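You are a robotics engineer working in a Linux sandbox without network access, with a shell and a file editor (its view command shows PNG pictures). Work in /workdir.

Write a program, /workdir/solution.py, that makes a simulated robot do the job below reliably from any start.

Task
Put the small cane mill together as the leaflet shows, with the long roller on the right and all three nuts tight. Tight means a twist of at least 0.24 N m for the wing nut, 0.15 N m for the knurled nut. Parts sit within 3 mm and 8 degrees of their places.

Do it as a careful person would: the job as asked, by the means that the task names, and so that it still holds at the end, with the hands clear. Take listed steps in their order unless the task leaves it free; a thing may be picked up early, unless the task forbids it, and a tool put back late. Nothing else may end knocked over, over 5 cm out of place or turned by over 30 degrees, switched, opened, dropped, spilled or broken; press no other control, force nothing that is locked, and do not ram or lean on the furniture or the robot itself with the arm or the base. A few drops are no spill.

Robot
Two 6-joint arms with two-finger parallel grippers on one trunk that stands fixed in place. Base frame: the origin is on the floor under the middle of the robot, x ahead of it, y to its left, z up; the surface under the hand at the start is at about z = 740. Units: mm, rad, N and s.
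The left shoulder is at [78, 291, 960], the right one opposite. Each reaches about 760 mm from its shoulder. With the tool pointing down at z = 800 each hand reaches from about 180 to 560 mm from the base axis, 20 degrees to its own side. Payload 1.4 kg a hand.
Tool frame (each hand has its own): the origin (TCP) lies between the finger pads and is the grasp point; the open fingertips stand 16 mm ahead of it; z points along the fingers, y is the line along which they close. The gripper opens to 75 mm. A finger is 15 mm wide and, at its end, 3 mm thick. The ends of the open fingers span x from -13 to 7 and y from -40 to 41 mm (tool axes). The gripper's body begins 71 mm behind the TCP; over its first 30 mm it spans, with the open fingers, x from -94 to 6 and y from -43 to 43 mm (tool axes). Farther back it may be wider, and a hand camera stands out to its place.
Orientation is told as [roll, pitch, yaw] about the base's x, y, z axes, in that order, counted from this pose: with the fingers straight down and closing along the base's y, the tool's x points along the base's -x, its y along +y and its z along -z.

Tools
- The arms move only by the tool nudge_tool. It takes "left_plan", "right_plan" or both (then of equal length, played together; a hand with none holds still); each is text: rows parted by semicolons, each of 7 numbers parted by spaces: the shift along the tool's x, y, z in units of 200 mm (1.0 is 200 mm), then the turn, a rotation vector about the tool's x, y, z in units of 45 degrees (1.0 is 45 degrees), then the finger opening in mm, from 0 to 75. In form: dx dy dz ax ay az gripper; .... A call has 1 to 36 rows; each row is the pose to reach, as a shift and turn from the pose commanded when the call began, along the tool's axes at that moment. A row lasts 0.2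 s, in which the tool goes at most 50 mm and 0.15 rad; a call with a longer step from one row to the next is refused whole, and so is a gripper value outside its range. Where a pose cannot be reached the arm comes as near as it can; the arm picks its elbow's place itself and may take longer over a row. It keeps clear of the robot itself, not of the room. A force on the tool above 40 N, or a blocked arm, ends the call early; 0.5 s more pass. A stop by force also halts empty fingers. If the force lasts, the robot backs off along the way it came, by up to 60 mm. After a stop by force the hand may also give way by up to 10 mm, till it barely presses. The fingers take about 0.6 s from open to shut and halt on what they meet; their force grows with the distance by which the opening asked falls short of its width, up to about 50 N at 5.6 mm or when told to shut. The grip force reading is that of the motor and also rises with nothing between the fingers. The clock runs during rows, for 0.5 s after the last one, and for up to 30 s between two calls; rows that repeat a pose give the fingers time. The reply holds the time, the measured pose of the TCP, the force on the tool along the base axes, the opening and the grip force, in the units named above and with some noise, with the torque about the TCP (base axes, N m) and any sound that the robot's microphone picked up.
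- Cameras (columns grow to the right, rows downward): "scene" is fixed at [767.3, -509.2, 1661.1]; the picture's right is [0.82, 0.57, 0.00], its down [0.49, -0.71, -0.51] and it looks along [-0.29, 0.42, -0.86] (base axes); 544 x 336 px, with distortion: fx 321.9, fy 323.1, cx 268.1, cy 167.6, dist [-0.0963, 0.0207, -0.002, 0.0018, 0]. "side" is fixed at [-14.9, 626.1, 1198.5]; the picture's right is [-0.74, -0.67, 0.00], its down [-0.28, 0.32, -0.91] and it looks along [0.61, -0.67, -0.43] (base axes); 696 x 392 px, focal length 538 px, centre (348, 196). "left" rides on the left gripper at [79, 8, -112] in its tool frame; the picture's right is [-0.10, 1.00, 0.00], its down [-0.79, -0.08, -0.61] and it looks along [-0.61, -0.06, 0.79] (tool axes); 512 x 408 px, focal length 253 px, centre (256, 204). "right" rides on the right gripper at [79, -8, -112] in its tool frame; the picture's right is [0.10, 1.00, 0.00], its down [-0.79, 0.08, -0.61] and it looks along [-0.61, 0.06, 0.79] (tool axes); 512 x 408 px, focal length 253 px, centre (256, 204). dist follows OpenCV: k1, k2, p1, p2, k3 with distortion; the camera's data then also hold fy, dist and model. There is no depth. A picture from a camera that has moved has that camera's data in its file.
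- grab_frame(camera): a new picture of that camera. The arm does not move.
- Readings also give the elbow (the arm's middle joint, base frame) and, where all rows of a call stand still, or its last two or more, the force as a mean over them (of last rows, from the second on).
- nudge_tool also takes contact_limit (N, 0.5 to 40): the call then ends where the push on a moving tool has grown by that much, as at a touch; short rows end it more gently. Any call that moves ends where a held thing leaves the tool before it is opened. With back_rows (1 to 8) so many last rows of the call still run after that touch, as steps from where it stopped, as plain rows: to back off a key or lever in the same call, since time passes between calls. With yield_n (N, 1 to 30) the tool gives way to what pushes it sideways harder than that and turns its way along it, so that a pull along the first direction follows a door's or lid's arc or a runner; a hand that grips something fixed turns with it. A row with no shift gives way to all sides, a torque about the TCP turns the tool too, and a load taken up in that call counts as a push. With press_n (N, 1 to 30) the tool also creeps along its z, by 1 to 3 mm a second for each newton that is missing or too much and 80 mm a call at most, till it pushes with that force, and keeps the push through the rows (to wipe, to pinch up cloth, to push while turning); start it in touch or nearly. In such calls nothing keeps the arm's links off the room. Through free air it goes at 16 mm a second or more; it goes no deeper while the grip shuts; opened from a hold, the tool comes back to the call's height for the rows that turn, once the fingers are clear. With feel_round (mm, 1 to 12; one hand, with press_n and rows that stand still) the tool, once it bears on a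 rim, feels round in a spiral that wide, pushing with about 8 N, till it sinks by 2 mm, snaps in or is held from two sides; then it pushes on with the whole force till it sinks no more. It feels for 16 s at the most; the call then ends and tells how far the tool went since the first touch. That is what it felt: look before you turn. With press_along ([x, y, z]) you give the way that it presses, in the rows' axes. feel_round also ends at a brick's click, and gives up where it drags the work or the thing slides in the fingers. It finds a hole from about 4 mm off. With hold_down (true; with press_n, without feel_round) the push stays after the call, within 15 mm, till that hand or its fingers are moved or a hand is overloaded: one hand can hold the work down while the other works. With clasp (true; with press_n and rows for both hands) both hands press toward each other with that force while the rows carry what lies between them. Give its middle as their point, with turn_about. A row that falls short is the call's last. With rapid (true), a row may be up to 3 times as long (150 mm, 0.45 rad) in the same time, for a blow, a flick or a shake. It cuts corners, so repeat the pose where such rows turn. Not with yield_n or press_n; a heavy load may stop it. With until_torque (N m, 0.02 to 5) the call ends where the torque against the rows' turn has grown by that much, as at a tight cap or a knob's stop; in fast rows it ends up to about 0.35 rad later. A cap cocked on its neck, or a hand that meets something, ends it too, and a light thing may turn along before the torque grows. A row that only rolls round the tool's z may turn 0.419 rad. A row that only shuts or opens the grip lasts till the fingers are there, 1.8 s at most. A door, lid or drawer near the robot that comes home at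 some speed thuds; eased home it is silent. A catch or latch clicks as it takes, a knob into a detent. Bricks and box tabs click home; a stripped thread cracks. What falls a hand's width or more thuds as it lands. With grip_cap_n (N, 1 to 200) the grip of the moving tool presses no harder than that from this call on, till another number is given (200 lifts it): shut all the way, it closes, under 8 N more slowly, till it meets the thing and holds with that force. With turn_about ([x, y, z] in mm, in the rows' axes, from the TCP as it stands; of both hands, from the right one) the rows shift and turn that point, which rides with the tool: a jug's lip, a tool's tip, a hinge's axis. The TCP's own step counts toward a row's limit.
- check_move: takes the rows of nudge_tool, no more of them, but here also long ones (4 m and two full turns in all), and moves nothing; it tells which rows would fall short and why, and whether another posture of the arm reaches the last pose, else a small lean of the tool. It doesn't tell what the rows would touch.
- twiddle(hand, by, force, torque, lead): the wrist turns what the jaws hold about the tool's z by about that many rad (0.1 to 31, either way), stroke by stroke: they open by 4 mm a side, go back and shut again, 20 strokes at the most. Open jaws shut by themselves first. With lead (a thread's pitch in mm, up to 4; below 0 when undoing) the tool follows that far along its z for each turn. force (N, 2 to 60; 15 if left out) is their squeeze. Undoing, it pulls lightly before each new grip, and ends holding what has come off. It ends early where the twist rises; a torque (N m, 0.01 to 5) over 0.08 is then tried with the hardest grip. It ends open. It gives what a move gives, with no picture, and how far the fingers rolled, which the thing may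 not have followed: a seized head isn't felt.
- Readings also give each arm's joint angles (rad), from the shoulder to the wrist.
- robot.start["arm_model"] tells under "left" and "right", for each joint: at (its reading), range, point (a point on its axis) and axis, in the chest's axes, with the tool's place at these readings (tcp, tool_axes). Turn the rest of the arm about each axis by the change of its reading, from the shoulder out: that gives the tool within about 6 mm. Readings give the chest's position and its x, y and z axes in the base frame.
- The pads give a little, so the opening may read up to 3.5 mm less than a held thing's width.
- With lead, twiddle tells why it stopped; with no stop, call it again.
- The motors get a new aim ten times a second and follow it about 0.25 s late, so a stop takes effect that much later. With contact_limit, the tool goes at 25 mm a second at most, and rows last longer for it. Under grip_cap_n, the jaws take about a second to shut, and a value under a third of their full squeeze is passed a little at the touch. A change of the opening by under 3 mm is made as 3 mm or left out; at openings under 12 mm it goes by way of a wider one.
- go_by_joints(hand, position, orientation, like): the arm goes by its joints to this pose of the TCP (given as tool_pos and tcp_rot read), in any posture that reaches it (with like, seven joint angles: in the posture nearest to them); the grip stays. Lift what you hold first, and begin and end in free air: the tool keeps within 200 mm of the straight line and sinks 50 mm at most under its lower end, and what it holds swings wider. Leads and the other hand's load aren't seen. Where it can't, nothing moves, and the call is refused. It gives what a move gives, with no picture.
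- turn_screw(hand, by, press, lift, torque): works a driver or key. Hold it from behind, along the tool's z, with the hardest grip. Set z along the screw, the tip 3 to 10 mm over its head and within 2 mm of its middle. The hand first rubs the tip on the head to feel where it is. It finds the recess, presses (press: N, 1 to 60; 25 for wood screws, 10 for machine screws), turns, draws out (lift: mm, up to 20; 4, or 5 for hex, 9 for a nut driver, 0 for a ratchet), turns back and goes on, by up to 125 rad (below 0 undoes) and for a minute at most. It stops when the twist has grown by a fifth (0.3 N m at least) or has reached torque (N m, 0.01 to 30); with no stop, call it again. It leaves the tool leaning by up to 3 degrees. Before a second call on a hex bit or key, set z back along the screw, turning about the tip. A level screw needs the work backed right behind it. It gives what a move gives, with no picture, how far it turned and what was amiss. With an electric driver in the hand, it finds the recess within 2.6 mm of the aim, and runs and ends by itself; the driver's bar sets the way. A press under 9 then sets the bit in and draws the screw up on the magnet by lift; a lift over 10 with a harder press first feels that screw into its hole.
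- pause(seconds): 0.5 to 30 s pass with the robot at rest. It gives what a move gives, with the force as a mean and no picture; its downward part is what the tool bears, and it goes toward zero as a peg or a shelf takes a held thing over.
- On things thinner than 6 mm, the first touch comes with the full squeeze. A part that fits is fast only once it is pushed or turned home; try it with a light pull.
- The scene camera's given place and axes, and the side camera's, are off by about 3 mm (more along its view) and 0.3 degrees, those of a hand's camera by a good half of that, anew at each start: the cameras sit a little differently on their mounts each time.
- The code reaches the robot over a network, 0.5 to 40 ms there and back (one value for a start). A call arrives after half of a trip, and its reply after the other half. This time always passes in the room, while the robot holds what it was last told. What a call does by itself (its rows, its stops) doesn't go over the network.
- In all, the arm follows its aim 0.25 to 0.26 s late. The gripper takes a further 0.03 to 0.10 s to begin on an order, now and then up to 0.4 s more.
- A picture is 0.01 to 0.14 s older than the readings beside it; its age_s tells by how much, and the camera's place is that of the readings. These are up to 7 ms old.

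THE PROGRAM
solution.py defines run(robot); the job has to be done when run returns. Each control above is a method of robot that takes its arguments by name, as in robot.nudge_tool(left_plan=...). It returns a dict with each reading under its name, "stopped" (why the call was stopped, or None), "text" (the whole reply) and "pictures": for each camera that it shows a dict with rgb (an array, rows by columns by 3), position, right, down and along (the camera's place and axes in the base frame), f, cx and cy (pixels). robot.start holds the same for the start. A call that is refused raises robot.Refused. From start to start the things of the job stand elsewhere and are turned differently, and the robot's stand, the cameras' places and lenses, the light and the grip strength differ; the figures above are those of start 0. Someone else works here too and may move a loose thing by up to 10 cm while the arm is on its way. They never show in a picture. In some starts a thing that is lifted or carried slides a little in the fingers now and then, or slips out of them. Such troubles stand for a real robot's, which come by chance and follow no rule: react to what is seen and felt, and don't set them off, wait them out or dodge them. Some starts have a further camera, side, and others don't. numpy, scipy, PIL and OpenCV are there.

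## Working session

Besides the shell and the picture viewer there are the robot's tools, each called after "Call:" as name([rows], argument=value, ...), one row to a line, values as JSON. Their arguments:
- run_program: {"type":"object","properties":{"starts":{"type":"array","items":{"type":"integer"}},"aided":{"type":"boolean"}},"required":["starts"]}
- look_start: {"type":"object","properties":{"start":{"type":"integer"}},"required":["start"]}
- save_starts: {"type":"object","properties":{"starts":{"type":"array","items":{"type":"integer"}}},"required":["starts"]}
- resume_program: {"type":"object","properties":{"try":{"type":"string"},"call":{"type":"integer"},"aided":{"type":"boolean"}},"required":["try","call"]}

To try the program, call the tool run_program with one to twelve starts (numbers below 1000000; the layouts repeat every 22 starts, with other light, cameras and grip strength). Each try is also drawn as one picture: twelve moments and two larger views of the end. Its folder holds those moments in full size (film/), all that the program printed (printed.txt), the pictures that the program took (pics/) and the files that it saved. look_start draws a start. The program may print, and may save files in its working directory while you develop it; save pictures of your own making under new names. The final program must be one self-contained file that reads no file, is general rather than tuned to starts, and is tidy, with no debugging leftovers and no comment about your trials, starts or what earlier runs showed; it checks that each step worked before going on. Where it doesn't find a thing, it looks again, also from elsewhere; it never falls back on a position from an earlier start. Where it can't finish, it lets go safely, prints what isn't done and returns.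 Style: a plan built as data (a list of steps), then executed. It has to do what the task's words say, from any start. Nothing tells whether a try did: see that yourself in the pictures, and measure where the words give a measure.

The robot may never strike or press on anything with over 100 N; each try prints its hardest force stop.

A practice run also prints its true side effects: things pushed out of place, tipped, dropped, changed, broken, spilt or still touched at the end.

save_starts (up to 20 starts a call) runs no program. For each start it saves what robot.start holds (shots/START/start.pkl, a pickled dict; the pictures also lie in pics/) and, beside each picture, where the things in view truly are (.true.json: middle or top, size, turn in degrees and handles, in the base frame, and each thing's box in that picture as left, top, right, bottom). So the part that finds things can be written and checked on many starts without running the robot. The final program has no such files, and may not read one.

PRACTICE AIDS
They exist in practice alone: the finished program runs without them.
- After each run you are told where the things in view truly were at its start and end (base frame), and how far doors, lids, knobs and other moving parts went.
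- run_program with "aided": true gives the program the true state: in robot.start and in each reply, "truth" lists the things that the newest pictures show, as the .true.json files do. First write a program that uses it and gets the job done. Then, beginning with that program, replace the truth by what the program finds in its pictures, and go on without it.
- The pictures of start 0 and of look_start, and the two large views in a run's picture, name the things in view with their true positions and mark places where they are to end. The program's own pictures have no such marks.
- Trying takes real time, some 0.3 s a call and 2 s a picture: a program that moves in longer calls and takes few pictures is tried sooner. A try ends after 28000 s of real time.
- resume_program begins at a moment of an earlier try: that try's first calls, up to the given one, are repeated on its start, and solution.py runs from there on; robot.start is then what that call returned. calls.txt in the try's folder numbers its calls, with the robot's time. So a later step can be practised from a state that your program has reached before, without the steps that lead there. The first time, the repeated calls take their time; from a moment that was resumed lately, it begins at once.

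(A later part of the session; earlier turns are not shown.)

```bash
cd /workdir && cat src/50_arm.py && cat src/60_world.py
```

```text
# -------------------------------------------------------------------------------------- arms

class Arm(Frame):
    """One arm: moves it in spite of its soft, sticky joints, and estimates where its tool truly is.

    The true pose is the read one with constant joint offsets, a misplaced foot, and a stray
    error that changes with the posture.
    """

    STIFFNESS = np.array([80.0, 80, 80, 10, 10, 10])
    FRICTION = np.array([0.007, 0.013, 0.016, 0.017, 0.017, 0.014])
    SAG = np.array([0, -0.004, -0.003, 0, 0, 0])
    FLEX = 1 / 12
    STRAY = np.array([4, 4, 4, 0.008, 0.008, 0.008])
    RUN_UP = np.array([0.016, -0.036, -0.033, 0.06, 0.042, 0.037])
    JOINTS = [0, 1, 3, 4, 5, 6]

    def __init__(self, robot, belief, side):
        self.robot, self.belief, self.side, self.linkage = robot, belief, side, Linkage(side)
        self.errors = np.zeros(18)
        self.slot = belief.enrol(self, [*[0.02] * 3, *[0.045] * 3, *[8] * 3, *[0.01] * 3, *self.STRAY])
        self.partner, self.held, self.width, self.origin, self.weight = None, None, 0.0, None, 0.0
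        self.trail, self.doubt, self.eased_at = np.array([0, 0, 0.003, -0.009, 0, 0]), np.zeros((7, 7)), np.zeros(6)
        self.fingers = [Thing(belief, kind, self) for kind in ('finger -', 'finger +')]
        self.parts = [*self.fingers, Thing(belief, 'palm', self), Thing(belief, 'camera', self)]
        self.read(robot.start)
        self.aim, self.seen_at, self.seen_lead, self.grip = self.q, self.q, 0, self.opening
        data = robot.start['pictures'][side]
        axes = Rotation.from_matrix(np.transpose([data['right'], data['down'], data['along']])).as_matrix()
        mount = inverse(self.linkage.forward(self.q)) @ pose(data['position'], axes)
        self.camera = Frame(belief, self, mount, [1.8] * 3 + [0.003] * 3)

    def read(self, reply):
        def value(name):
            return np.array(reply[f'{self.side}_{name}'], float)

        axes = Rotation.from_euler('xyz', value('tcp_rot')).as_matrix() @ FINGERS_DOWN
        self.q = self.linkage.solve(pose(value('tool_pos'), axes))
        self.opening, self.force, self.moment = float(value('opening')), value('force'), value('moment')
        for finger, side in zip(self.fingers, both(0.5)):
            finger.local = pose((0, side * self.opening, 0))

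    # where the tool truly is

    def fade(self, q):
        """How much of the stray error that was last seen still holds at this posture."""
        return np.exp(-np.linalg.norm(q - self.seen_at) ** 2 / 2)

    def true_pose(self, q):
        offsets, foot, stray = self.errors.reshape(3, 6)
        T, stray = self.linkage.forward(q + offsets), stray * self.fade(q)
        position = T[:3, 3] + foot[:3] + np.cross(foot[3:], T[:3, 3] - self.linkage.foot) + stray[:3]
        return pose(position, rot(foot[3:] + stray[3:]) @ T[:3, :3])

    @property
    def bent(self):
        """The joint angles with the links' flexing taken off."""
        return self.q - self.FLEX * (self.aim - self.q)

    @property
    def pose(self):
        return self.true_pose(self.bent)

    def jacobian(self):
        T, points, axes = self.linkage.chain(self.q + self.errors[:6])
        J = np.zeros((6, Belief.SIZE))
        J[:, self.slot] = np.hstack([twists(axes, points), adjoint(pose(self.linkage.foot)), adjoint(pose(T[:3, 3]))])
        return J

    def correct(self, change):
        self.errors = self.errors + change

    def catch_up(self):
        """Lets the stray error grow uncertain by the way that the arm has gone since."""
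        slot, fade = slice(self.slot.stop - 6, self.slot.stop), self.fade(self.bent)
        self.errors[12:] *= fade
        self.belief.transform(slot, fade * np.eye(Belief.SIZE)[slot])
        change = 2 * np.linalg.norm(self.bent - self.seen_at) + 3 * np.linalg.norm(self.aim - self.q - self.seen_lead)
        self.belief.loosen(slot, self.STRAY * min(1.2, 0.08 + change))
        self.seen_at, self.seen_lead = self.bent, self.aim - self.q

    def posture(self, T):
        """The joint angles to be read when the tool truly stands at this pose."""
        asked = T
        for _ in range(3):
            q = self.linkage.solve(asked) - self.errors[:6]
            asked = self.linkage.forward(q + self.errors[:6]) @ inverse(self.true_pose(q)) @ T
        return self.linkage.solve(asked) - self.errors[:6]

    # moving

    def effort(self, force=(0, 0, 0), torque=(0, 0, 0), point=None, q=None):
        """How far the joints' aims must lead for the tool to exert this force and torque."""
        q = self.q if q is None else q
        J = self.linkage.jacobian(q, self.linkage.forward(q)[:3, 3] + (0 if point is None else point - self.position))
        return (J[:3].T @ force / 1000 + J[3:].T @ torque) / self.STIFFNESS

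    def plan(self, rows):
        """Rows of joint aims and openings, as the robot wants them told."""
        turn, lines = np.zeros(3), []
        for aim, grip in rows:
            shift, spin = self.way_to(aim).reshape(2, 3)
            turn = spin - 2 * np.pi * unit(spin) * (np.linalg.norm(spin - turn) > np.pi)
            lines.append(' '.join(f'{value:.6f}' for value in (*shift / 200, *turn / (np.pi / 4), np.clip(grip, 0, 75))))
        return {self.side + '_plan': ';'.join(lines)}

    def way_to(self, aim):
        return difference(self.linkage.forward(self.aim), self.linkage.forward(aim))

    def send(self, aims, grips=None, **options):
        """Plays the joint aims as rows, with one opening for all or one for each; tells why it was stopped."""
        rows, last = [], self.aim
        for aim, grip in zip(Linkage.within(aims), np.broadcast_to(self.grip if grips is None else grips, len(aims))):
            step = difference(self.linkage.forward(last), self.linkage.forward(aim))
            count = int(max(np.linalg.norm(step[:3]) / 42, np.linalg.norm(step[3:]) / 0.14)) + 1
            rows.extend((row, grip) for row in np.linspace(last, aim, count + 1)[1:])
            last = aim
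        while rows:
            batch = list(itertools.takewhile(lambda row: np.linalg.norm(self.way_to(row[0])[3:]) < 2.8, rows[:36]))
            reply, rows = self.robot.nudge_tool(**self.plan(batch), **options), rows[len(batch):]
            self.aim, self.grip = batch[-1]
            self.read(reply)
            self.partner.read(reply)
            if reply['stopped'] or any('out of reach' in key for key in reply):
                far_short = abs(self.aim - self.q).max() > 0.08
                self.jump(self.q)
                self.partner.jump(self.partner.aim)
                if reply['stopped'] or far_short:
                    return reply['stopped'] or 'out of reach'
        return None

    def jump(self, q):
        """Goes by the joints, which also makes the commanded pose known again: a stop resets it for both arms."""
        T, like = self.linkage.forward(q), np.zeros(7)
        like[self.JOINTS], self.aim = q, q
        angles = Rotation.from_matrix(T[:3, :3] @ FINGERS_DOWN).as_euler('xyz')
        self.read(self.robot.go_by_joints(hand=self.side, position=T[:3, 3].tolist(), orientation=angles.tolist(),
                                          like=like.tolist()))

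    def lead(self, q, way):
        """The aim that drags the joints through this posture, each in its way from -1 to 1."""
        load = self.effort(self.weight * UP, q=q)
        friction = self.FRICTION + 0.15 * abs(load) + 3 * abs(self.effort(UP, q=q)) * SHOULDER
        return q + self.SAG + load + way * friction

    def leads(self, postures, push=0):
        """The aims that take the joints from the first posture through the others, pushing down with this force."""
        ways = np.clip(np.diff(postures, axis=0) / 0.001, -1, 1)
        return [self.lead(q, way) + self.effort(-push * UP, q=q) for q, way in zip(postures[1:], ways)]

    def move(self, aims, grips=None):
        stop = self.send(aims, grips)
        if stop:
            raise Trouble(f'the {self.side} arm was stopped: {stop}')

    def follow(self, postures, grips=None):
        """Goes through the postures, one for each row, and comes to rest with slack joints."""
        aims = self.leads([self.q, *postures])
        self.move(aims + aims[-1:] + [self.lead(postures[-1], 0)], grips and grips + grips[-1:] * 2)

    def drag(self, poses, push=0, **options):
        """Goes from the first true pose through the others and stays tense; tells why it was stopped."""
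        aims = self.leads([self.posture(T) for T in poses], push)
        return self.send(aims + aims[-1:], **options)

    def line(self, start, goal, pace):
        """Postures along the straight way between two true poses, this many millimetres apart."""
        step = difference(start, goal)
        count = int(max(np.linalg.norm(step[:3]), 280 * np.linalg.norm(step[3:])) / pace) + 2
        return [self.posture(between(start, goal, share)) for share in np.linspace(0, 1, count + 1)[1:]]

    def glide(self, goal, pace=6):
        self.follow(self.line(self.pose, goal, pace))

    def lift(self, height):
        """Goes straight up by at least about this much."""
        goal, sag = shifted(self.pose, height * UP), 0
        for _ in range(3):
            self.glide(shifted(goal, sag * UP), 4)
            sag += goal[2, 3] - self.position[2]
            if goal[2, 3] - self.position[2] < 6:
                return
        raise Trouble(f'the {self.side} hand does not come up')

    def bear(self, weight):
        """Takes a load on or off."""
        self.weight = weight
        self.doubt[6], self.doubt[:, 6] = 0, 0
        self.doubt[6, 6] = (0.2 * weight) ** 2

    def slack(self):
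        """The aim at which the joints push on nothing."""
        return self.lead(self.bent + self.FLEX * (self.lead(self.q, 0) - self.q), 0)

    def relax(self):
        for _ in range(1 + (abs(self.aim - self.slack()).max() > 0.08)):
            self.move(np.linspace(self.aim, self.slack(), 3)[1:])

    def swoop(self, point):
        """How a point in the hand moves for each millimetre that the shoulder alone raises it, and that turn."""
        way = self.linkage.jacobian(self.q, point - self.position + self.linkage.forward(self.q)[:3, 3])[:3, 1]
        return way / way[2], SHOULDER / way[2]

    def dip(self, depth, point):
        """Lowers a point in the hand by the shoulder alone, so that no other joint slips."""
        start = self.aim + self.lead(self.q, SHOULDER) - self.lead(self.q, 0)
        aims = list(np.linspace(start, start - depth * self.swoop(point)[1], int(depth / 2) + 2))
        self.move(aims + aims[-1:])

    def press(self, force, point):
        """Pushes straight down at this point, then goes slack."""
        aim = self.lead(self.q, SHOULDER) + self.effort(-force * UP, point=point)
        self.send([*np.linspace(self.aim, aim, 3 + int(force / 8))[1:], aim, aim])
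        self.relax()

    def ease(self, goal):
        """Comes down on a true pose precisely: from a little above, every joint always turning the same way."""
        q = self.posture(goal)
        q = q + self.FLEX * (self.lead(q, 0) - q)
        back = self.RUN_UP.copy()
        J = self.linkage.jacobian(q, goal[:3, 3])[:2]
        back[4] *= -np.sign(J[:, 4] @ J[:, 0])
        way = -np.sign(back)
        start = [self.lead(each, np.sign(q + back - self.q)) for each in np.linspace(self.q, q + back, 3)[1:]]
        final = [self.lead(q + share * back, way) + self.trail for share in np.linspace(1, 0, 5)]
        self.move(start + start[-1:] + final + final[-1:] * 3 + [self.lead(q, 0)])
        self.adapt(q)

    def adapt(self, q):
        """Learns from how far an easing missed this posture how the joints trail and what the load weighs."""
        self.doubt[:6, :6] += np.eye(6) * min(0.003, 0.0009 + 0.005 * np.linalg.norm(q - self.eased_at)) ** 2
        causes = np.c_[np.eye(6), self.effort(UP)]
        gain = self.doubt @ causes.T @ np.linalg.inv(causes @ self.doubt @ causes.T + 0.003 ** 2 * np.eye(6))
        miss = q - self.q
        change = gain @ miss / max(1, abs(miss).max() / 0.012)
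        self.trail, self.weight = np.clip(self.trail + change[:6], -0.02, 0.02), self.weight + change[6]
        self.doubt, self.eased_at = self.doubt - gain @ causes @ self.doubt, q

        self.move([self.aim] * 2, opening)

    def release(self, opening):
        """Goes slack, so that nothing is flicked away, and opens the fingers."""
        slack = self.slack()
        if self.send([(self.aim + slack) / 2, *[slack] * 4], [self.grip] * 3 + [opening] * 2):
            self.set_grip(opening)


# ------------------------------------------------------------------------------------- world

# How each kind of thing stands: its heights over the table, the turn after which it looks the same,
# the share of its edges that must show for it to count as found, and the ways in which it may lie
# after a fall: its lean in degrees about an axis, and the lean to which one carry turns it back.
Stance = namedtuple('Stance', 'heights period share falls', defaults=[()])
Fall = namedtuple('Fall', 'lean turned axis', defaults=[np.array([0, 1, 0])])
ALONG = np.array([1, 0, 0])
TOPPLED = [Fall(74, 90), Fall(90, 0), Fall(107, 90)]
STANCES = {
    'mill': Stance([0], 4 * QUARTER, 0.34),
    'plate': Stance([12, 0], 2 * QUARTER, 0.45),
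    'crank': Stance([0], 4 * QUARTER, 0.38, [Fall(89, 12, ALONG), Fall(89, 12, -ALONG)]),
    'gear': Stance([0], QUARTER, 0.2),
    'long roller': Stance([8], QUARTER, 0.33, TOPPLED),
    'short roller': Stance([8], QUARTER, 0.33, TOPPLED),
    'bush': Stance([0], 0, 0.38, [Fall(68, 0), Fall(90, 12), Fall(180, 104)]),
    'knurled nut': Stance([0], 0, 0.38, [Fall(90, 25)]),
    'strainer': Stance([0], 0, 0.38, [Fall(90, 15), Fall(180, 105)]),
    'wing nut': Stance([0], 2 * QUARTER, 0.35, [Fall(109, 35, ALONG)]),
}
LOOKALIKES = [['plate'], ['crank'], ['gear'], ['long roller', 'short roller'], ['bush', 'knurled nut'],
              ['strainer', 'wing nut']]
NUDGE = np.array([3, 3, 0.5, 0.02, 0.02, 0.15])
SLIP = np.array([2.5, 0.2, 2.5, 0.01, 0.08, 0.02])
Find = namedtuple('Find', 'merit pose')


def standing(shape, T, position=3.0, yaw=0.1):
    """The uncertainty of a body that rests on the table; a fallen one may lean on something."""
    rise, lean = (1.5, 0.07) if fallen(T) else (0.25, 0.003)
    return shape.jolts(T, [position, position, rise, lean, lean, yaw])


def lies(kind, falls):
    """The poses in which a thing may rest on the origin, with or without those after a fall."""
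    stance = STANCES[kind]
    return ([pose(height * UP) for height in stance.heights]
            + [SHAPES[kind].resting(rot(fall.lean * DEG * fall.axis)) for fall in stance.falls if falls])


def lie_of(thing, turned=False):
    """The pose in which a thing would rest on the origin as it lies now, or once turned back."""
    fall = min([Fall(0, 0), *STANCES[thing.kind].falls],
               key=lambda fall: (abs(fall.lean * DEG - lean_of(thing.pose)), -np.cross(UP, fall.axis) @ thing.pose[2, :3]))
    return thing.shape.resting(rot((fall.turned if turned else fall.lean) * DEG * fall.axis))


def yaws(kind, step, lie=np.eye(4)):
    """Turns about the upright, a step apart, that cover all the looks of a thing which lies so."""
    period = STANCES[kind].period if abs(lie[2, 2]) > 0.999 else 2 * np.pi
    return np.linspace(0, period, max(1, round(period / step)), endpoint=False)


def best_fit(fits):
    return max(fits, key=lambda fit: fit.share + fit.telltale / 2 if fit else -1)


class World:
    """What is known of the table and the hands, kept up to date by pictures."""

    GRAIN = np.diag(np.square([0.08] * 3 + [0.0015] * 3))
    LIKELY, SURE = 0.22, 0.34
    MISSING = 3

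    def __init__(self, robot, kinds):
        self.robot, self.belief = robot, Belief()
        self.left, self.right = self.arms = [Arm(robot, self.belief, side) for side in ('left', 'right')]
        self.left.partner, self.right.partner = self.right, self.left
        self.mill, self.rest, self.block = (Thing(self.belief, kind) for kind in ('mill', 'rest', 'block'))
        self.things, self.lost = [], [Thing(self.belief, kind) for kind in kinds]
        self.tried, self.steadying = [], None

    @property
    def fitted(self):
        return {thing.seat: thing for thing in self.things if thing.parent is self.mill}

    def loose(self, kind):
        return [thing for thing in self.things if thing.kind == kind and thing.parent is None]

    def on_mill(self, thing):
        """A thing's pose in the mill's axes."""
        return inverse(self.mill.pose) @ thing.pose

    def admit(self, thing, parent, T, sigmas):
        thing.put(parent, T, sigmas)
        self.things += [thing] * (thing not in self.things)
        self.lost = [each for each in self.lost if each is not thing]
        thing.misses = 0

    def stand(self, thing, T):
        self.admit(thing, None, T, standing(thing.shape, T))

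    def lose(self, thing):
        """What falls at the mill may knock other parts off it."""
        if thing.parent and np.linalg.norm(self.on_mill(thing)[:2, 3]) < 150:
            for part in self.fitted.values():
                part.misses = self.MISSING
        thing.put(None, thing.pose, [0] * 6)
        self.things.remove(thing)
        self.lost.append(thing)

    # following things

    def fitter(self, picture, shape, but=None):
        bodies = picture.hands + [(thing.shape, thing.pose) for thing in self.things if thing is not but]
        return Fitter(picture, shape, bodies)

    def shoot(self, arm, but=None):
        """A new picture from this arm's camera, placed by the fingers and the standing things that it shows."""
        arm.catch_up()
        picture = Picture(self.robot.grab_frame(camera=arm.side)['pictures'][arm.side], arm.camera)
        if not arm.held:
            for finger in arm.fingers:
                self.sight(picture, finger)
        self.refresh(picture)
        for thing in self.things:
            if thing is not but and not isinstance(thing.parent, Arm):
                self.share_shown(picture, thing, self.sight(picture, thing))
        return picture

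    def refresh(self, picture):
        picture.fix()
        picture.hands = [(part.shape, part.pose) for arm in self.arms for part in arm.parts
                         if part.kind != 'camera' or arm.camera is not picture.camera]

    def doubt(self, picture, thing):
        """The covariance of a thing's pose as this picture's camera sees it."""
        rows = self.belief.relation(thing, picture.camera)
        return rows @ self.belief.spread @ rows.T + self.GRAIN

    def match(self, picture, thing, turn=0.0, jolt=np.zeros((6, 6)), widest=np.inf):
        """Fits a thing to the picture near where it is expected."""
        spread = self.doubt(picture, thing) + jolt @ jolt.T
        return self.fitter(picture, thing.shape, thing).fit(thing.pose @ flat_pose(yaw=turn), spread, widest)

    def learn(self, picture, thing, fit):
        if fit and fit.share > self.LIKELY:
            self.belief.observe(thing, picture.camera, inverse(picture.pose) @ fit.pose, self.doubt(picture, thing), fit.spread)
            self.refresh(picture) if picture.hands else picture.fix()
        return fit

    def sight(self, picture, thing):
        """Learns from a thing's edges if they are there; returns the fit, or None if too little shows."""
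        return self.learn(picture, thing, self.match(picture, thing))

    def track(self, picture, thing, jolt):
        """Fits a thing that may have been moved along the jolt's columns; also tells whether it was."""
        steady = self.match(picture, thing)
        for scale in (1, 2.5):
            moved = steady and self.match(picture, thing, jolt=scale * jolt)
            if moved and moved.share > max(self.SURE, steady.share + 0.15):
                self.belief.loosen(thing.slot, scale * jolt)
                return moved, True
            if not steady or steady.share > self.SURE:
                break
        return steady, False

    def follow_held(self, picture, thing, settled):
        """A held thing's own camera shows whether it has slid, but cannot well tell how far off it is."""
        slip = adjoint(inverse(thing.local) @ pose(NIB)) * SLIP
        if not settled:
            self.belief.loosen(thing.slot, np.c_[slip / 8, np.diag([0.3] * 3 + [0.005] * 3)])
        fit, slid = self.track(picture, thing, slip)
        if slid or not settled:
            self.learn(picture, thing, fit)
            sight = unit(apply(inverse(thing.pose), picture.eye) - thing.shape.centre)
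            self.belief.loosen(thing.slot, np.r_[1.2 * sight, 0, 0, 0][:, None])
        return fit

    def follow_turned(self, picture, thing, jolt):
        """Finds a thing again that may be turned by any angle."""
        self.belief.loosen(thing.slot, jolt)
        turns = yaws(thing.kind, 15 * DEG) if thing.shape.girth < 40 and not fallen(thing.pose) else [0]
        fit = best_fit(self.match(picture, thing, turn) for turn in turns)
        if fit and fit.share > self.LIKELY:
            turn = wrap(yaw_of(inverse(thing.pose) @ fit.pose), STANCES[thing.kind].period or 1e-6)
            thing.local = thing.local @ flat_pose(yaw=turn)
        return self.sight(picture, thing)

    def look(self, arm, thing, settled=True):
        """Takes a picture and learns from it, last about this thing; returns the share of its edges that showed."""
        picture, nudge = self.shoot(arm, thing), thing.shape.jolts(thing.pose, NUDGE)
        if thing.parent is arm:
            fit = self.follow_held(picture, thing, settled)
        elif isinstance(thing.parent, Arm):
            self.belief.loosen(thing.slot, [0.1] * 3 + [0.002] * 3)
            fit = self.sight(picture, thing)
        elif not settled:
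            fit = self.follow_turned(picture, thing, [0, 0, 0, 0, 0, 0.15] if thing.parent else nudge)
        elif thing.parent:
            fit = self.sight(picture, thing)
        else:
            fit = self.learn(picture, thing, self.track(picture, thing, nudge)[0])
        return self.share_shown(picture, thing, fit)

    def share_shown(self, picture, thing, fit):
        """Also counts the misses of a thing in plain view; the mill's own edges must not pass for those of a part."""
        if fit and fit.share > self.LIKELY:
            if thing.shape.colours[0] == 'green' or self.fitter(picture, thing.shape, thing).greenness(fit.pose) < 0.5:
                thing.misses = 0
                return fit.share
        thing.misses += bool(fit and fit.count > 50)
        return 0

    # finding things

    def charts(self, pictures):
        """Each picture's colour maps, with what is known already left out."""
        masks = (sum(picture.outline(*body) for body in self.fitter(picture, None).screens) for picture in pictures)
        return [picture.colours(cv2.dilate(mask, np.ones((3, 3))) > 0) for picture, mask in zip(pictures, masks)]

    def votes(self, kind, lie, pictures, charts):
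        """The poses at which the colours of a thing that lies so best stand out in the pictures, each with its score."""
        shape = SHAPES[kind]
        probes = {colour: apply(lie, points) for colour, points in shape.probes().items()}
        girth = np.linalg.norm(apply(lie, np.vstack(shape.solids))[:, :2], axis=1).max()
        colour, points = next(iter(probes.items()))
        middle = points[:, 2].mean() * UP
        core = {colour: points[np.argsort(np.linalg.norm(points - middle, axis=1))[:6]]}
        ring = {colour: middle + [(girth + 12) * rot_z(a)[0] for a in np.arange(10) * np.pi / 5]}

        def vote(spots, yaw, probes):
            evidence = np.vstack([picture.sample(chart[colour], spots, points @ rot_z(-yaw))
                                  for picture, chart in zip(pictures, charts) for colour, points in probes.items()])
            return evidence.sum(0) / (abs(evidence).sum(0) + 0.5 * len(evidence) / len(pictures))

        def contrast(spots):
            return vote(spots, 0, core) > np.maximum(vote(spots, 0, ring) + 0.4, 0)

        spots = np.vstack([part[contrast(part)] for part in np.array_split(bench(max(3, shape.radius / 25)), 4)])[:20000]
        if not len(spots):
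            return
        turns = yaws(kind, 8 / girth, lie)
        scores = np.array([vote(spots, yaw, probes) for yaw in turns])
        best, turn = scores.max(0) - 0.3 * (vote(spots, 0, ring) + 0.8), turns[scores.argmax(0)]
        for _ in range(7):
            k = best.argmax()
            if best[k] > 0.15:
                yield best[k], flat_pose(*spots[k], turn[k]) @ lie
            best[np.linalg.norm(spots - spots[k], axis=1) < 1.3 * girth] = -1

    def find_mill(self, picture):
        """Looks for the mill's base, which then tells every later picture where its camera is."""
        for _, guess in itertools.islice(self.votes('mill', np.eye(4), [picture], self.charts([picture])), 2):
            self.mill.put(None, guess, standing(self.mill.shape, guess, 25, 0.15))
            fit = self.match(picture, self.mill, widest=8)
            if fit and fit.share > STANCES['mill'].share:
                self.learn(picture, self.mill, fit)
                self.things.append(self.mill)
                return True
        return False

    def judge(self, kind, vote, guess, pictures):
        """Fits a thing of this kind near the guess in the clearest pictures; None if it is not there."""
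        shape, heart = SHAPES[kind], apply(guess, SHAPES[kind].heart)
        if any(thing.shape.depth(apply(inverse(thing.pose), [heart])) < 0 for thing in self.things):
            return None

        def fit_near(fitter, T, position, yaw):
            root = standing(shape, T, position, yaw)
            return fitter.fit(T, root @ root.T)

        fitters = [self.fitter(picture, shape) for picture in pictures]
        fitters.sort(key=lambda fitter: -len(fitter.visible(guess)[0]) / np.linalg.norm(fitter.picture.eye - heart))
        turns, play = (yaws(kind, 15 * DEG, guess), 0.12) if shape.girth < 40 else ([0], 0.05)
        spread = 3.5 + fallen(guess) * shape.radius / 12
        best = best_fit(fit_near(fitters[0], swung(guess, heart, turn), spread, play) for turn in turns)
        if not best:
            return None
        fits = [best, *filter(None, (fit_near(fitter, best.pose, 2, 0.05) for fitter in fitters[1:3]))]
        counts = [fit.count for fit in fits]
        share, telltale = np.average([(fit.share, fit.telltale) for fit in fits], 0, counts)
        merit = share * sum(counts) / (sum(counts) + 30) + (telltale + vote) / 2 - 0.05 * fallen(guess)
        return Find(merit, upright(best.pose)) if share > STANCES[kind].share else None

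    def search(self, pictures):
        """Looks for the lost things in the pictures, the big ones first; those seen before may have fallen over."""
        for kinds in LOOKALIKES:
            wanted, sites = [thing for thing in self.lost if thing.kind in kinds], []
            charts = wanted and self.charts(pictures)
            for kind in sorted({thing.kind for thing in wanted}):
                shape, seen = SHAPES[kind], any(thing.kind == kind and thing.position.any() for thing in wanted)
                finds = (self.judge(kind, *candidate, pictures)
                         for lie in lies(kind, seen) for candidate in self.votes(kind, lie, pictures, charts))
                for find in sorted(filter(None, finds), key=lambda find: -find.merit):
                    near = (site for site in sites for other in site.values()
                            if np.linalg.norm(apply(find.pose - other.pose, shape.heart)[:2]) < 1.4 * shape.girth)
                    site = next(near, {})
                    sites += [site] * (not site)
                    site.setdefault(kind, find)
            merits = [[site[thing.kind].merit if thing.kind in site else 0 for site in sites] for thing in wanted]
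            for row, column in zip(*linear_sum_assignment(merits, maximize=True)) if sites else ():
                if merits[row][column]:
                    self.stand(wanted[row], sites[column][wanted[row].kind].pose)
                    self.add_stand(wanted[row])

    def add_stand(self, thing):
        """At first the plate lies on a rest and the two rollers stand in a block."""
        rollers = [roller.position for roller in self.loose('long roller') + self.loose('short roller')]
        if thing.kind == 'plate' and thing.position[2] > TABLE + 6 and self.rest not in self.things:
            self.stand(self.rest, shifted(thing.pose, -12 * UP))
        elif len(rollers) == 2 and self.block not in self.things:
            middle, (dx, dy, _) = np.mean(rollers, 0), rollers[1] - rollers[0]
            self.stand(self.block, flat_pose(*middle[:2], TABLE, np.arctan2(dy, dx)))
```

```bash
cd /workdir && cat src/80_handling.py && cat harness.py full.py probe8.py sub.py
```

```text
# ---------------------------------------------------------------------------------- handling

VIEWS = [
    [(470, -90), (430, -330), (620, -300), (470, 90), (430, 300), (620, 220)],
    [(330, -150), (600, -60), (600, -460), (380, -460), (330, 130), (640, 60), (570, 380), (350, 400)],
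]


def survey(world, views):
    """Looks at the table from these views, each a point and maybe a side and height; returns the things that turned up."""
    pictures, lost = [], world.lost
    for x, y, *details in views:
        arm = world.arms[int(y < 0)]
        park(world, arm.partner)
        if overlook(world, arm, np.array([x, y, TABLE]), *details):
            picture = world.shoot(arm)
            if world.things or world.find_mill(picture):
                pictures.append((picture, world.mill.pose))
    if pictures:
        world.search([picture.carry(world.mill.pose @ inverse(then)) for picture, then in pictures])
    return [thing for thing in lost if thing not in world.lost]


def find(world, kind):
    """Looks for the lost things of a kind where they were last and then all over, and for how they lie from close by."""
    places = [apply(thing.pose, thing.shape.heart)[:2] for thing in world.lost if thing.kind == kind and thing.position.any()]
    near = [[place + step for step in steps] for steps in ([(0, 0)], [(-70, 0), (50, -80), (50, 80)]) for place in places]
    for views in near + VIEWS:
        for thing in survey(world, views) if any(thing.kind == kind for thing in world.lost) else ():
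            world.lose(thing)
            survey(world, [(*apply(thing.pose, thing.shape.heart)[:2], side, 140) for side in (-60, 0, 60)])
    if not world.loose(kind):
        raise Trouble(f'the {kind} is nowhere to be seen')


def tool_on(thing, carry, rise=0):
    """The tool's pose for a grip on a standing thing, or so much above that."""
    level = upright(thing.pose)
    return shifted(level @ carry.tool, apply(thing.pose, carry.grip.point) - apply(level, carry.grip.point) + rise * UP)


def clearance(thing, point):
    """How far the fingertips must rise from this point of a thing to be well above it."""
    skin = (thing.shape.skin - point) @ thing.pose[:3, :3].T
    return skin[np.linalg.norm(skin[:, :2], axis=1) < 30, 2].max() + 16


def confirm(world, arm, thing, settled=True):
    least = 0 if thing.parent else 0.8 * STANCES[thing.kind].share
    if world.look(arm, thing, settled) <= least and world.look(arm, thing, False) <= least:
        if thing.parent is None:
            world.lose(thing)
        raise Trouble(f'the {thing.kind} is not where it was')


def inspect(world, thing, carry):
    """Takes a close look at a thing from well above."""
    park(world, carry.arm.partner)
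    travel(world, carry.arm, tool_on(thing, carry, clearance(thing, carry.grip.point) + 30), 75)
    confirm(world, carry.arm, thing, False)


def reach(world, thing, carry, opening):
    """Brings the open fingers exactly to the grip's point."""
    arm = carry.arm
    park(world, arm.partner)
    travel(world, arm, tool_on(thing, carry, clearance(thing, carry.grip.point) + carry.grip.depth), opening)
    confirm(world, arm, thing)
    arm.glide(tool_on(thing, carry, 16))
    for tolerance in (1.3, 1.6, 2, 2.5, 3, 3.5):
        arm.ease(tool_on(thing, carry))
        confirm(world, arm, thing)
        if np.linalg.norm(apply(arm.pose - tool_on(thing, carry), NIB)) < tolerance:
            return
    raise Trouble(f'the fingers do not get to the {thing.kind}')


def grasp(world, thing, carry):
    arm, grip = carry.arm, carry.grip
    reach(world, thing, carry, grip.width + GAPE + 4)
    arm.set_grip(0)
    width = arm.opening
    if abs(width - grip.width) > grip.leeway:
        if thing.parent is None:
            arm.release(max(width, grip.width) + GAPE)
            arm.lift(clearance(thing, grip.point) + 8)
            world.lose(thing)
        raise Trouble(f'the fingers shut to {width:.0f} mm on the {thing.kind}')


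def take(world, thing, carry):
    arm = carry.arm
    grasp(world, thing, carry)
    world.look(arm, thing)
    arm.held, arm.width, arm.origin = thing, arm.opening, upright(thing.pose)
    thing.hand_to(arm, [0.1] * 3 + [0.004] * 3)
    arm.bear(WEIGHTS.get(thing.kind, 0.1))
    arm.lift(35)
    check_held(world, arm, False)


def check_held(world, arm, settled=True):
    if arm.opening < arm.width / 2:
        raise Trouble(f'the {arm.held.kind} has slipped out of the fingers')
    if not world.look(arm, arm.held, settled) and not world.look(arm, arm.held, False):
        raise Trouble(f'the {arm.held.kind} does not show in the fingers')


def let_go(world, arm, parent, T, sigmas):
    """Opens the fingers on a thing that now stands at this pose, and rises clear of it."""
    thing = arm.held
    point = apply(inverse(thing.local), NIB)
    arm.bear(0)
    arm.release(arm.width + GAPE)
    arm.held = None
    world.admit(thing, parent, T, sigmas)
    arm.lift(clearance(thing, point) + 4)


def set_down(world, arm, T):
    """Puts the held thing down at this pose in the room; an upright roller goes into a hole of its block."""
    thing = arm.held
    if 'roller' in thing.kind and not fallen(T):
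        T = inverse(world.block.pose) @ T
        seat = Seat(thing.kind, HOLES[int(T[0, 3] > 0)], world.block.shape.high[2], Insertion.land)
        world.belief.loosen(world.block.slot, standing(world.block.shape, T, 2, 0.03))
        Insertion(world, arm, seat, flat_pose(*seat.place, yaw_of(T)), world.block).run()
        T = world.block.pose @ flat_pose(*seat.place, yaw_of(T))
    else:
        travel(world, arm, shifted(T, 25 * UP) @ inverse(thing.local))
        check_held(world, arm, False)
        arm.ease(shifted(T, 5 * UP) @ inverse(thing.local))
        arm.dip(thing.position[2] - T[2, 3] + 4, thing.position)
        T = shifted(T, (thing.position - T[:3, 3]) * [1, 1, 0])
    let_go(world, arm, None, T, standing(thing.shape, T))
    if fallen(arm.origin):
        world.lose(thing)
    else:
        confirm(world, arm, thing, False)


def fetch(world, kind, goals, rise):
    """Takes up a thing in a grip that suits one of the goals on the mill and the way down to it; returns the hand and that goal."""
    def end(thing):
        return Place(world, thing, [world.mill.pose @ goal for goal in goals], GRIPS[kind], 2, rise)

    def first_sight(thing):
        start = place_of(world, thing, table_grips(thing))
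        carry = plan_carry(start, end(thing))
        if not carry.arm:
            carry = plan_carry(start, start)
            carry = carry._replace(cost=carry.cost + 1e3)
        return carry, thing

    for carries_left in range(7, -1, -1):
        find(world, kind)
        carry, thing = min(map(first_sight, world.loose(kind)), key=lambda option: option[0].cost)
        if not carry.arm:
            world.lose(thing)
            raise Trouble(f'no hand reaches the {kind}')
        inspect(world, thing, carry)
        carry, last = plan_next(world, thing, end(thing), carries_left)
        goal = inverse(world.mill.pose) @ carry.goal
        world.tried.append(carry)
        take(world, thing, carry)
        if last:
            return carry.arm, flat_pose(*goals[0][:3, 3], yaw_of(goal))
        set_down(world, carry.arm, carry.goal)
        world.tried.pop()
    raise Trouble(f'the {kind} does not stay upright')


from dev import *
import io,json,re,traceback,functools
LOG=None; R=None
def log(*a):
    global LOG
    if LOG is None: LOG=open('log.txt','a',buffering=1)
    print('#%d %.0fs'%(R.n,R.clock),*a,file=LOG)
class Spy:
    def __init__(s,r,n=0): s.r,s.n,s.start,s.Refused,s.truth,s.last,s.clock=r,n,r.start,r.Refused,r.start.get('truth'),None,0; s.wait=0; s.cpu=time.process_time(); s.worst=0
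    def __getattr__(s,k):
        f=getattr(s.r,k)
        def g(**kw):
            s.n+=1; t=time.time(); c=time.process_time()-s.cpu
            if c>15: log('cpu gap %.0f'%c)
            try: r=f(**kw)
            except s.Refused as e: log('REFUSED',k,e); raise
            finally: s.wait+=time.time()-t; s.cpu=time.process_time()
            s.truth=r.get('truth') or s.truth
            if 'clock' in r: s.clock=r['clock']; s.last=r
            if r.get('stopped'): log('STOPPED',r['stopped'])
            for key in r:
                if key not in KEYS and key!='taken' and 'joints allow' not in key and 'mean force' not in key and 'stops so far' not in key and 'every row' not in key and 'stopped in row' not in key: log('key',key,str(r[key])[:200])
            return r
        return g
KEYS={'clock','stopped','text','pictures','truth','chest position','chest axes'}|{a+'_'+b for a in('left','right') for b in('tool_pos','tcp_rot','force','moment','opening','finger_force','joint angles','elbow')}
class P(pickle.Pickler):
    def persistent_id(s,o):
        if isinstance(o,Spy): return 'robot'
        if isinstance(o,Shape): return next(k for k,v in SHAPES.items() if v is o)
def save(state,robot,tag=''):
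    with open(f'state{robot.n}.pkl','wb') as f: P(f).dump(state)
    open('states.txt','a').write(f'{robot.n} {tag}\n')
def load(run,n,robot=None,start=None):
    class U(pickle.Unpickler):
        def persistent_load(s,k): return robot if k=='robot' else SHAPES[k]
    w,k=U(open(f'/workdir/runs/{int(run):03d}_start{start_no() if start is None else start}/state{n}.pkl','rb')).load()
    for t in w.things+w.lost+[w.mill,w.rest,w.block]+[p for a in w.arms for p in a.parts]:
        t.__dict__.setdefault('misses',0); t.__dict__.setdefault('seat',None)
    for s,t in w.__dict__.pop('fitted',{}).items(): t.seat=s
    seats=[s.details[0] for s in PLAN if s.action is fit_part]
    for t in w.things+w.lost:
        if t.seat: t.seat=next(s for s in seats if s[:2]==t.seat[:2])
    return w,k
def dump(w,p,arm,focus,shares):
    with open('looks.pkl','ab') as f: pickle.dump(dict(png=cv2.imencode('.jpg',p.rgb[:,:,::-1],[1,95,cv2.IMWRITE_JPEG_SAMPLING_FACTOR,cv2.IMWRITE_JPEG_SAMPLING_FACTOR_444])[1],lens=dict(f=p.focal,cx=p.middle[0]+.5,cy=p.middle[1]+.5),n=w.robot.n,side=arm.side,cam=p.camera.pose,shares=shares,truth=w.robot.truth if w.robot.start.get('truth') else None,focus=[(t.kind,t.pose) for t in focus],things=[(t.kind,t.pose) for t in w.things if t.kind[0]!='x'],hands=[(t.kind,t.pose) for a in w.arms for t in a.parts if not(t.kind=='camera' and a is arm)]),f)
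def tru(w,t):
    c=[x for x in (w.robot.truth or []) if NAMES.get(x['name'])==t.kind.strip('_')]
    if not c: return ''
    x=min(c,key=lambda x:np.linalg.norm(true_pose(x)[1][:3,3]-t.position)); T=true_pose(x)[1]
    return '| err %s tilt %s yaw %s'%((t.position-T[:3,3]).round(1),x['tilt'],x['yaw'])
def rel(w,t):
    T=w.on_mill(t); return '%s lean %.1f yaw %.0f'%(T[:3,3].round(1),lean_of(T)/DEG,yaw_of(T)/DEG)
S=dict(pic=None,fits=[],inlook=False)
def wrap_(owner,name):
    def deco(g):
        f=getattr(owner,name); h=lambda *a,**k: g(f,*a,**k); h.__name__=name; setattr(owner,name,h); return h
    return deco
@wrap_(World,'shoot')
def _(f,w,arm,but=None):
    S['fits']=[]; p=S['pic']=f(w,arm,but)
    if not S['inlook']: dump(w,p,arm,[],[]); log('shoot',arm.side,' '.join('%s %.2f'%(k[:4],v) for k,v in S['fits']))
    return p
@wrap_(World,'learn')
def _(f,w,p,t,fit):
    if fit: S['fits'].append((t.kind,fit.share))
    return f(w,p,t,fit)
@wrap_(World,'share_shown')
def _(f,w,p,t,fit):
    S['fit']=fit; return f(w,p,t,fit)
@wrap_(World,'look')
def _(f,w,arm,t,settled=True):
    S['inlook']=True
    try: r=f(w,arm,t,settled)
    finally: S['inlook']=False
    fit=S['fit']; dump(w,S['pic'],arm,[t],[fit and fit.share]); S['pic']=None
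    log('look',arm.side[0],t.kind,'' if settled else 'uns','OK' if r else 'NO',fit and '%.2f/%d'%(fit.share,fit.count),'mill %.2f'%dict(S['fits']).get('mill',0),rel(w,t),tru(w,t))
    return r
@wrap_(World,'search')
def _(f,w,pics):
    before=list(w.lost); f(w,pics)
    for t in before:
        if t not in w.lost: log('found',t.kind,apply(t.pose,t.shape.heart).round(0),'yaw %.0f lean %.0f dir %.0f'%(yaw_of(t.pose)/DEG,lean_of(t.pose)/DEG,np.arctan2(t.pose[1,2],t.pose[0,2])/DEG),true_err(t),tru(w,t))
    log('still lost',[t.kind for t in w.lost])
def true_err(t):
    c=[np.linalg.norm(T[:2,3]-t.position[:2]) for k,T in truth_of(start_no()) if k==t.kind]
    return 'off %.0f'%min(c)+(' WRONG' if min(c)>15 and R.n<60 else '')
def start_no(): return int(re.search(r'start(\d+)',os.getcwd()).group(1))
@wrap_(Arm,'ease')
def _(f,a,goal):
    f(a,goal); d=difference(pose(goal[:3,3]),pose(a.position,a.pose[:3,:3]@goal[:3,:3].T))
    log('ease',a.side[0],'miss',d[:3].round(1),(d[3:]/DEG).round(1),'trail',(a.trail*1e3).round(0),'w %.1f'%a.weight,'q3 %.2f'%a.q[2])
for name in ('dip','press','lift','set_grip','glide'):
    @wrap_(Arm,name)
    def _(f,a,*x,name=name,**k):
        z=a.position; f(a,*x,**k); log(name,a.side[0],'' if name=='glide' else '%.1f'%x[0],'moved',(a.position-z).round(1),'F',a.force,'open',a.opening)
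@wrap_(Arm,'drag')
def _(f,a,*x,**k):
    z=a.position; h=heading_of(a.pose); r=f(a,*x,**k); log('drag',a.side[0],'moved',(a.position-z).round(1),'turn %.0f'%(wrap(heading_of(a.pose)-h)/DEG),'F',a.force,'M',a.moment,'open',a.opening); return r
@wrap_(Insertion,'miss')
def _(f,i):
    r=f(i); log('miss %.2f'%r); return r
@wrap_(mill,'take')
def _(f,w,t,c):
    T=upright(t.pose)@c.tool; log('TAKE',t.kind,c.arm.side,'cost %.1f'%c.cost,'at',t.position.round(0),'head %.0f tilt %.0f'%(heading_of(T)/DEG,tilt_of(T)/DEG),'goal',c.goal[:3,3].round(0),'lean %.0f>%.0f'%(lean_of(t.pose)/DEG,lean_of(c.goal)/DEG),'tilt %.0f'%(tilt_of(c.goal@c.tool)/DEG),'width',c.grip.width); return f(w,t,c)
@wrap_(mill,'travel')
def _(f,w,a,goal,*x):
    t=time.process_time(); n=R.clock; f(w,a,goal,*x); log('travel',a.side[0],goal[:3,3].round(0),'miss',(a.position-goal[:3,3]).round(0),'cpu %.1f sim %.0f'%(time.process_time()-t,R.clock-n))
@wrap_(mill,'revisit')
def _(f,w,t):
    log('REVISIT',t.kind,t.misses); f(w,t); log('REVISITED',t.kind,'lost' if t in w.lost else 'kept')
@wrap_(mill,'attempt')
def _(f,w,action,*d):
    def g(w,*d):
        try: action(w,*d)
        except Trouble as e: log('TROUBLE',e,'@',' < '.join(x.name for x in traceback.extract_tb(e.__traceback__)[::-1] if 'mill.py' in x.filename)); raise
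    return f(w,g,*d)
def go(robot,run=None,call=0,first=None,last=99,before=None,state=None):
    global R
    R=robot=Spy(robot,call); t0=time.time()
    if run is None: w,k=World(robot,[s.details[0].kind for s in PLAN if s.action is fit_part]),0
    else: w,k=load(run,state or call,robot); w.robot=robot
    if before: first=before(w) or first
    k=k if first is None else first; tries=Counter()
    while k<min(last+1,len(PLAN)):
        step=PLAN[k]; log('=====',k,step.name); c,n=robot.clock,robot.n; tries[k]+=1
        if tries[k]>ATTEMPTS: print(k,'FAILED'); recover(w); break
        try: k2=mill.carry_out(w,k)
        except Exception: log(traceback.format_exc()); print(traceback.format_exc()[-900:]); return w
        if k2<=k or k in(10,14,18) or k2==len(PLAN): print(k,'>',k2,'#%d %.0fs'%(robot.n,robot.clock),end='; ')
        k=k2; save((w,k),robot,step.name)
    print('\nreal %.0f s, waited %.0f, cpu %.0f'%(time.time()-t0,robot.wait,time.process_time()))
    return w
import sys; sys.path.insert(0,'/workdir')
from harness import *
def run(robot): go(robot)
import sys; sys.path.insert(0,'/workdir')
from harness import *
def sync(w):
    for a in w.arms: a.read(w.robot.start); a.grip=a.opening
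    for a in w.arms: a.jump(a.q)
def run(robot):
    s=start_no()
    if s==41:
        def before(w):
            sync(w); t=w.loose('short roller')[0]; t.seat=SHORT_ROLLER; suppose_seated(w,t)
            recover(w); review(w)
            return next(k for k,step in enumerate(PLAN) if step.action is fit_part and step.details[0] not in w.fitted)
        go(robot,62,206,last=10,before=before,state=152)
    if s==40: go(robot,62,361,last=14)
    if s==42:
        f=Spanner.runs_free; n=[0]
        def g(sp):
            n[0]+=1
            if n[0]==2: sp.world.steadying.set_grip(40); sp.world.steadying.opening=5; sp.world.steadying.grip=0
            return f(sp)
        Spanner.runs_free=g
        go(robot,62,806)
def sub(f,a,b,n=1):
    import glob
    f=glob.glob(f'/workdir/src/{f}*')[0] if f[0].isdigit() else f
    s=open(f).read(); assert a in s,(f,a); open(f,'w').write(s.replace(a,b,n))
def span(f,a,b,new):
    import glob
    f=glob.glob(f'/workdir/src/{f}*')[0] if f[0].isdigit() else f
    s=open(f).read(); i=s.index(a); j=s.index(b,i+1) if b else len(s); open(f,'w').write(s[:i]+new+s[j:])
```

```bash
cd /workdir && cat src/75_grips.py && cat lg.sh && ./lg.sh 066 49 196 226 | cut -c1-190
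```

```text
# ------------------------------------------------------------------------------------- grips

# Where the fingertips go on a thing, the tool's headings that come to the same there, the width that
# the fingers meet and how far that may vary, the tilts in degrees that keep the hand off the rest of
# it, how far the fingertips reach past the point, and the tool's roll.  All is in the thing's own axes.
Grip = namedtuple('Grip', 'point headings width leeway tilts depth roll', defaults=[3.5, range(0, 71, 5), 0, 0])
ROUND, SQUARE = tuple(np.arange(24) * 15 * DEG), tuple(np.arange(4) * QUARTER)
GRIPS = {
    'strainer': [Grip((0, 0, 17), ROUND, 28.6)],
    'bush': [Grip((0, 0, 16.3), ROUND, 25.2)],
    'short roller': [Grip((0, 0, 88), SQUARE, 8.2)],
    'long roller': [Grip((0, 0, 92), SQUARE, 8.2)],
    'plate': [Grip((0, 0, 3), SQUARE[::2], 32, tilts=range(45, 71, 5))],
    'wing nut': [Grip((0, 0, 4), SQUARE[::2], 15.5)],
    'gear': [Grip((0, 0, 14), SQUARE, 17)],
    'crank': [Grip((42, 0, 4), (0,), 11, tilts=range(20, 71, 5)), Grip((42, 0, 4), (np.pi,), 11)],
    'knurled nut': [Grip((0, 0, 4), ROUND, 25)],
}
KNOB_GRIPS = [Grip((102.1, 0, 31), (heading,), 22.4, depth=6) for heading in ROUND]
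# These will do for moving a thing on the table, but are not exact enough for fitting it.
ROUGH_GRIPS = {
    'plate': [Grip((0, 0, 3), SQUARE[::2], 32)],
    'gear': [Grip((0, 0, 14), ROUND, 21, 7)],
    'crank': KNOB_GRIPS,
}
FROM_ABOVE, FROM_BELOW = range(-125, 126, 5), range(140, 236, 5)
BARREL = [Grip((0, 0, 45), ROUND, 43.6, 3.5, range(-180, 180, 5), 8),
          Grip((0, 0, 41.6), tuple(np.arange(72) * 5 * DEG), 55.3, 3.5, both(90), -9, QUARTER)]
FALLEN_GRIPS = {
    'strainer': [Grip((0, 0, 20), ROUND, 28.6, 3.5, FROM_ABOVE, 5), Grip((0, 0, 10), ROUND, 28.6, 3.5, FROM_BELOW, 5)],
    'bush': [Grip((0, 0, 15.5), ROUND, 25.2, 3.5, FROM_ABOVE, 4), Grip((0, 0, 4), ROUND, 16.5, 3.5, FROM_BELOW, 3.5)],
    'short roller': BARREL,
    'long roller': BARREL,
    'wing nut': [Grip((0, 0, 16), (QUARTER, -QUARTER), 36, 3.5, FROM_ABOVE, 2)],
    'crank': [Grip((102.1, 0, 34), (heading,), 22.4, 3.5, FROM_ABOVE, 4) for heading in ROUND],
    'knurled nut': [Grip((0, 0, 8), ROUND, 25, 3.5, FROM_ABOVE, 3)],
}
WEIGHTS = {'short roller': 5.5, 'long roller': 5.6, 'plate': 4.0, 'crank': 1.3, 'gear': 0.8, 'bush': 0.4}
GAPE = 18
Hold = namedtuple('Hold', 'arm grip tilt')
Carry = namedtuple('Carry', 'cost arm grip tilt tool goal', defaults=[None] * 5)


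def table_grips(thing):
    return FALLEN_GRIPS[thing.kind] if fallen(thing.pose) else GRIPS[thing.kind] + ROUGH_GRIPS.get(thing.kind, [])


@functools.cache
def tool_poses(grip):
    """All the tilts of a grip, and the tool's poses for them."""
    ways = list(itertools.product(grip.headings, grip.tilts))
    poses = [grip_pose(grip.point, heading, tilt * DEG) @ flat_pose(z=grip.depth, yaw=grip.roll) for heading, tilt in ways]
    return np.array([tilt for _, tilt in ways]), np.array(poses)


class Place:
    """The ways to hold a thing that stands at one of these poses, and what each costs."""

    def __init__(self, world, thing, poses, grips, care=1, rise=40):
        self.rooms = {(arm, width): Room(world, arm, width + GAPE, thing, alone=True)
                      for arm in world.arms for width in {grip.width for grip in grips}}
        self.options, self.chosen, self.poses, self.grips = {}, {}, poses, grips
        for arm, grip, S in itertools.product(world.arms, grips, poses):
            tilts, tools = tool_poses(grip)
            tools, across = S @ tools, rot_z(bearing(arm, apply(S, grip.point)))[:, 1]
            usable = (abs(tilt_of(tools) - 16 * DEG) < 55 * DEG) & (abs(tools[:, 2, 1]) < 0.55) & (tools[:, :3, 1] @ across > -0.2)
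            for tilt, T in zip(tilts[usable], tools[usable]):
                failures = sum(tried.arm is arm and abs(tried.tilt - tilt) < 8 for tried in world.tried)
                cost = care * max(strain(arm, T), strain(arm, shifted(T, rise * UP))) + 0.5 * failures ** 2
                if cost < np.inf:
                    cost += ((tilt_of(T) - 0.4) / 0.4) ** 2 / 2 + (T[2, 1] / 0.2) ** 2
                    self.options.setdefault(Hold(arm, grip, tilt), []).append((cost, T))

    def least(self, hold):
        return min(cost for cost, _ in self.options[hold])

    def best(self, hold):
        """The cost, with the room round the hand counted in, and the tool's pose."""
        if hold not in self.chosen:
            self.chosen[hold] = cheapest(self.options[hold], self.rooms[hold.arm, hold.grip.width].crowding)
        return self.chosen[hold]


def place_of(world, thing, grips):
    """A thing may seem to be sunk into the table, which must not keep the fingers from it."""
    T = upright(thing.pose)
    sunk = max(0, TABLE - apply(T, thing.shape.skin)[:, 2].min())
    return Place(world, thing, [shifted(T, sunk * UP)], grips)


def plan_carry(start, end):
    """The best way to carry a thing from one place to another; the tool's pose is in the thing's axes."""
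    def extra(hold):
        return sum(place.best(hold)[0] - place.least(hold) for place in (start, end))

    cost, hold = cheapest([(start.least(hold) + end.least(hold), hold) for hold in start.options if hold in end.options], extra)
    if hold is None:
        return Carry(np.inf)
    tool = inverse(start.poses[0]) @ start.best(hold)[1]
    return Carry(cost, *hold, tool, end.best(hold)[1] @ inverse(tool))


def plan_hold(place):
    """The best way to hold a thing where it is."""
    carry = plan_carry(place, place)
    if not carry.arm:
        raise Trouble('no hand can get at it')
    return carry


def free_spots(world, thing, lie):
    """Poses with room round them in which a thing that lies so can be put down, the handiest first."""
    if 'roller' in thing.kind and not fallen(lie):
        holes = [world.block.pose @ pose(hole) for hole in HOLES]
        return (T for T in holes if all(np.linalg.norm(other.position - T[:3, 3]) > 20 for other in world.things if other is not thing))
    room, handy = Room(world, world.left, ignore=thing, alone=True), 330 if fallen(thing.pose) else 390
    spots = [flat_pose(x, y, TABLE, yaw) @ lie
             for x in range(340, 560, 50) for y in range(-420, 421, 60) for yaw in yaws(thing.kind, 30 * DEG, lie)]

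    def remoteness(T):
        middle = apply(T, thing.shape.centre)
        reach = min(np.linalg.norm((middle - arm.linkage.foot)[:2]) for arm in world.arms)
        return abs(reach - handy) + 0.3 * np.linalg.norm(middle - thing.position)

    spots = sorted((T for T in spots if np.linalg.norm(T[:3, 3] - thing.position) > 25), key=remoteness)
    return (T for T in spots if room.gap(thing.shape, T) > 30)


def plan_relay(world, thing, end, bound):
    """The first leg of a carry by way of the table, if both legs together cost less than the bound."""
    start, best = place_of(world, thing, table_grips(thing)), None
    for count, T in enumerate(free_spots(world, thing, lie_of(thing))):
        if best and bound < 4 + count / 6:
            break
        onward = plan_carry(Place(world, thing, [T], end.grips), end).cost
        leg = onward < bound and plan_carry(start, Place(world, thing, [T], start.grips))
        if leg and leg.cost + onward < bound:
            best, bound = leg, leg.cost + onward
    return best


def plan_next(world, thing, end, may_relay):
    """The next carry on a thing's way to this place, and whether it gets there; what has fallen is first turned back."""
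    if fallen(thing.pose):
        end = Place(world, thing, list(itertools.islice(free_spots(world, thing, lie_of(thing, True)), 150)), table_grips(thing))
    carry = plan_carry(place_of(world, thing, end.grips), end)
    leg = may_relay and carry.cost > 8 and plan_relay(world, thing, end, carry.cost - 4)
    if not leg and not carry.arm:
        raise Trouble(f'no hand can carry the {thing.kind} on')
    return leg or carry, not leg and not fallen(thing.pose)


Sweep = namedtuple('Sweep', 'arm first last tilt')
NUT_GAPE = {'wing nut': 54, 'knurled nut': 44}


def nut_hold(world, seat, heading, tilt):
    """The fingertips go low on the nut, but stay clear of what lies under it."""
    height = (seat.tight + np.clip(world.on_mill(world.fitted[seat])[2, 3], seat.tight, seat.place[2])) / 2 + 6
    return grip_pose(apply(world.mill.pose, (*seat.place[:2], height)), heading, tilt)


def plan_sweep(world, seat, arms):
    """The arm, tilt and run of headings with which a nut is best turned."""
    options, nut = [], world.fitted[seat]
    for arm, tilt in itertools.product(arms, np.array([26, 32, 38, 46, 54]) * DEG):
        room = Room(world, arm, NUT_GAPE[nut.kind], nut, alone=not world.steadying)
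        headings = bearing(arm, nut.position) + np.arange(60, -61, -5) * DEG
        tools = [nut_hold(world, seat, heading, tilt) for heading in headings]
        free = [strain(arm, T) < 2.2 and (room.gaps(T)[0] > [0, 0, 12, 12]).all() for T in tools]
        for usable, run in itertools.groupby(zip(free, headings), lambda pair: pair[0]):
            run = [heading for _, heading in run]
            if usable and len(run) > 6:
                options.append((run[0] - run[-1] - 1.5 * abs(tilt - 32 * DEG), Sweep(arm, run[0], run[-1], tilt)))
    if not options:
        raise Trouble(f'no hand can turn the {nut.kind}')
    return max(options, key=lambda option: option[0])[1]


#!/bin/bash
# lg.sh RUN START from to
f=$(ls -d runs/$(printf %03d $1)_start$2)/log.txt
awk -v a=$3 -v b=$4 '{n=substr($1,2)+0; if(n>=a&&n<=b) print}' $f | grep -v "stops so far" | grep -v "${5:-zzzz}" | sed -e 's/  */ /g' -e 's/\[ /[/g' -e 's/\. / /g' -e 's/\.\]/]/g' | cut -c1-${W:-190}ls: cannot access 'runs/054_start49': No such file or directory
awk: fatal: cannot open file `/log.txt' for reading: No such file or directory
```

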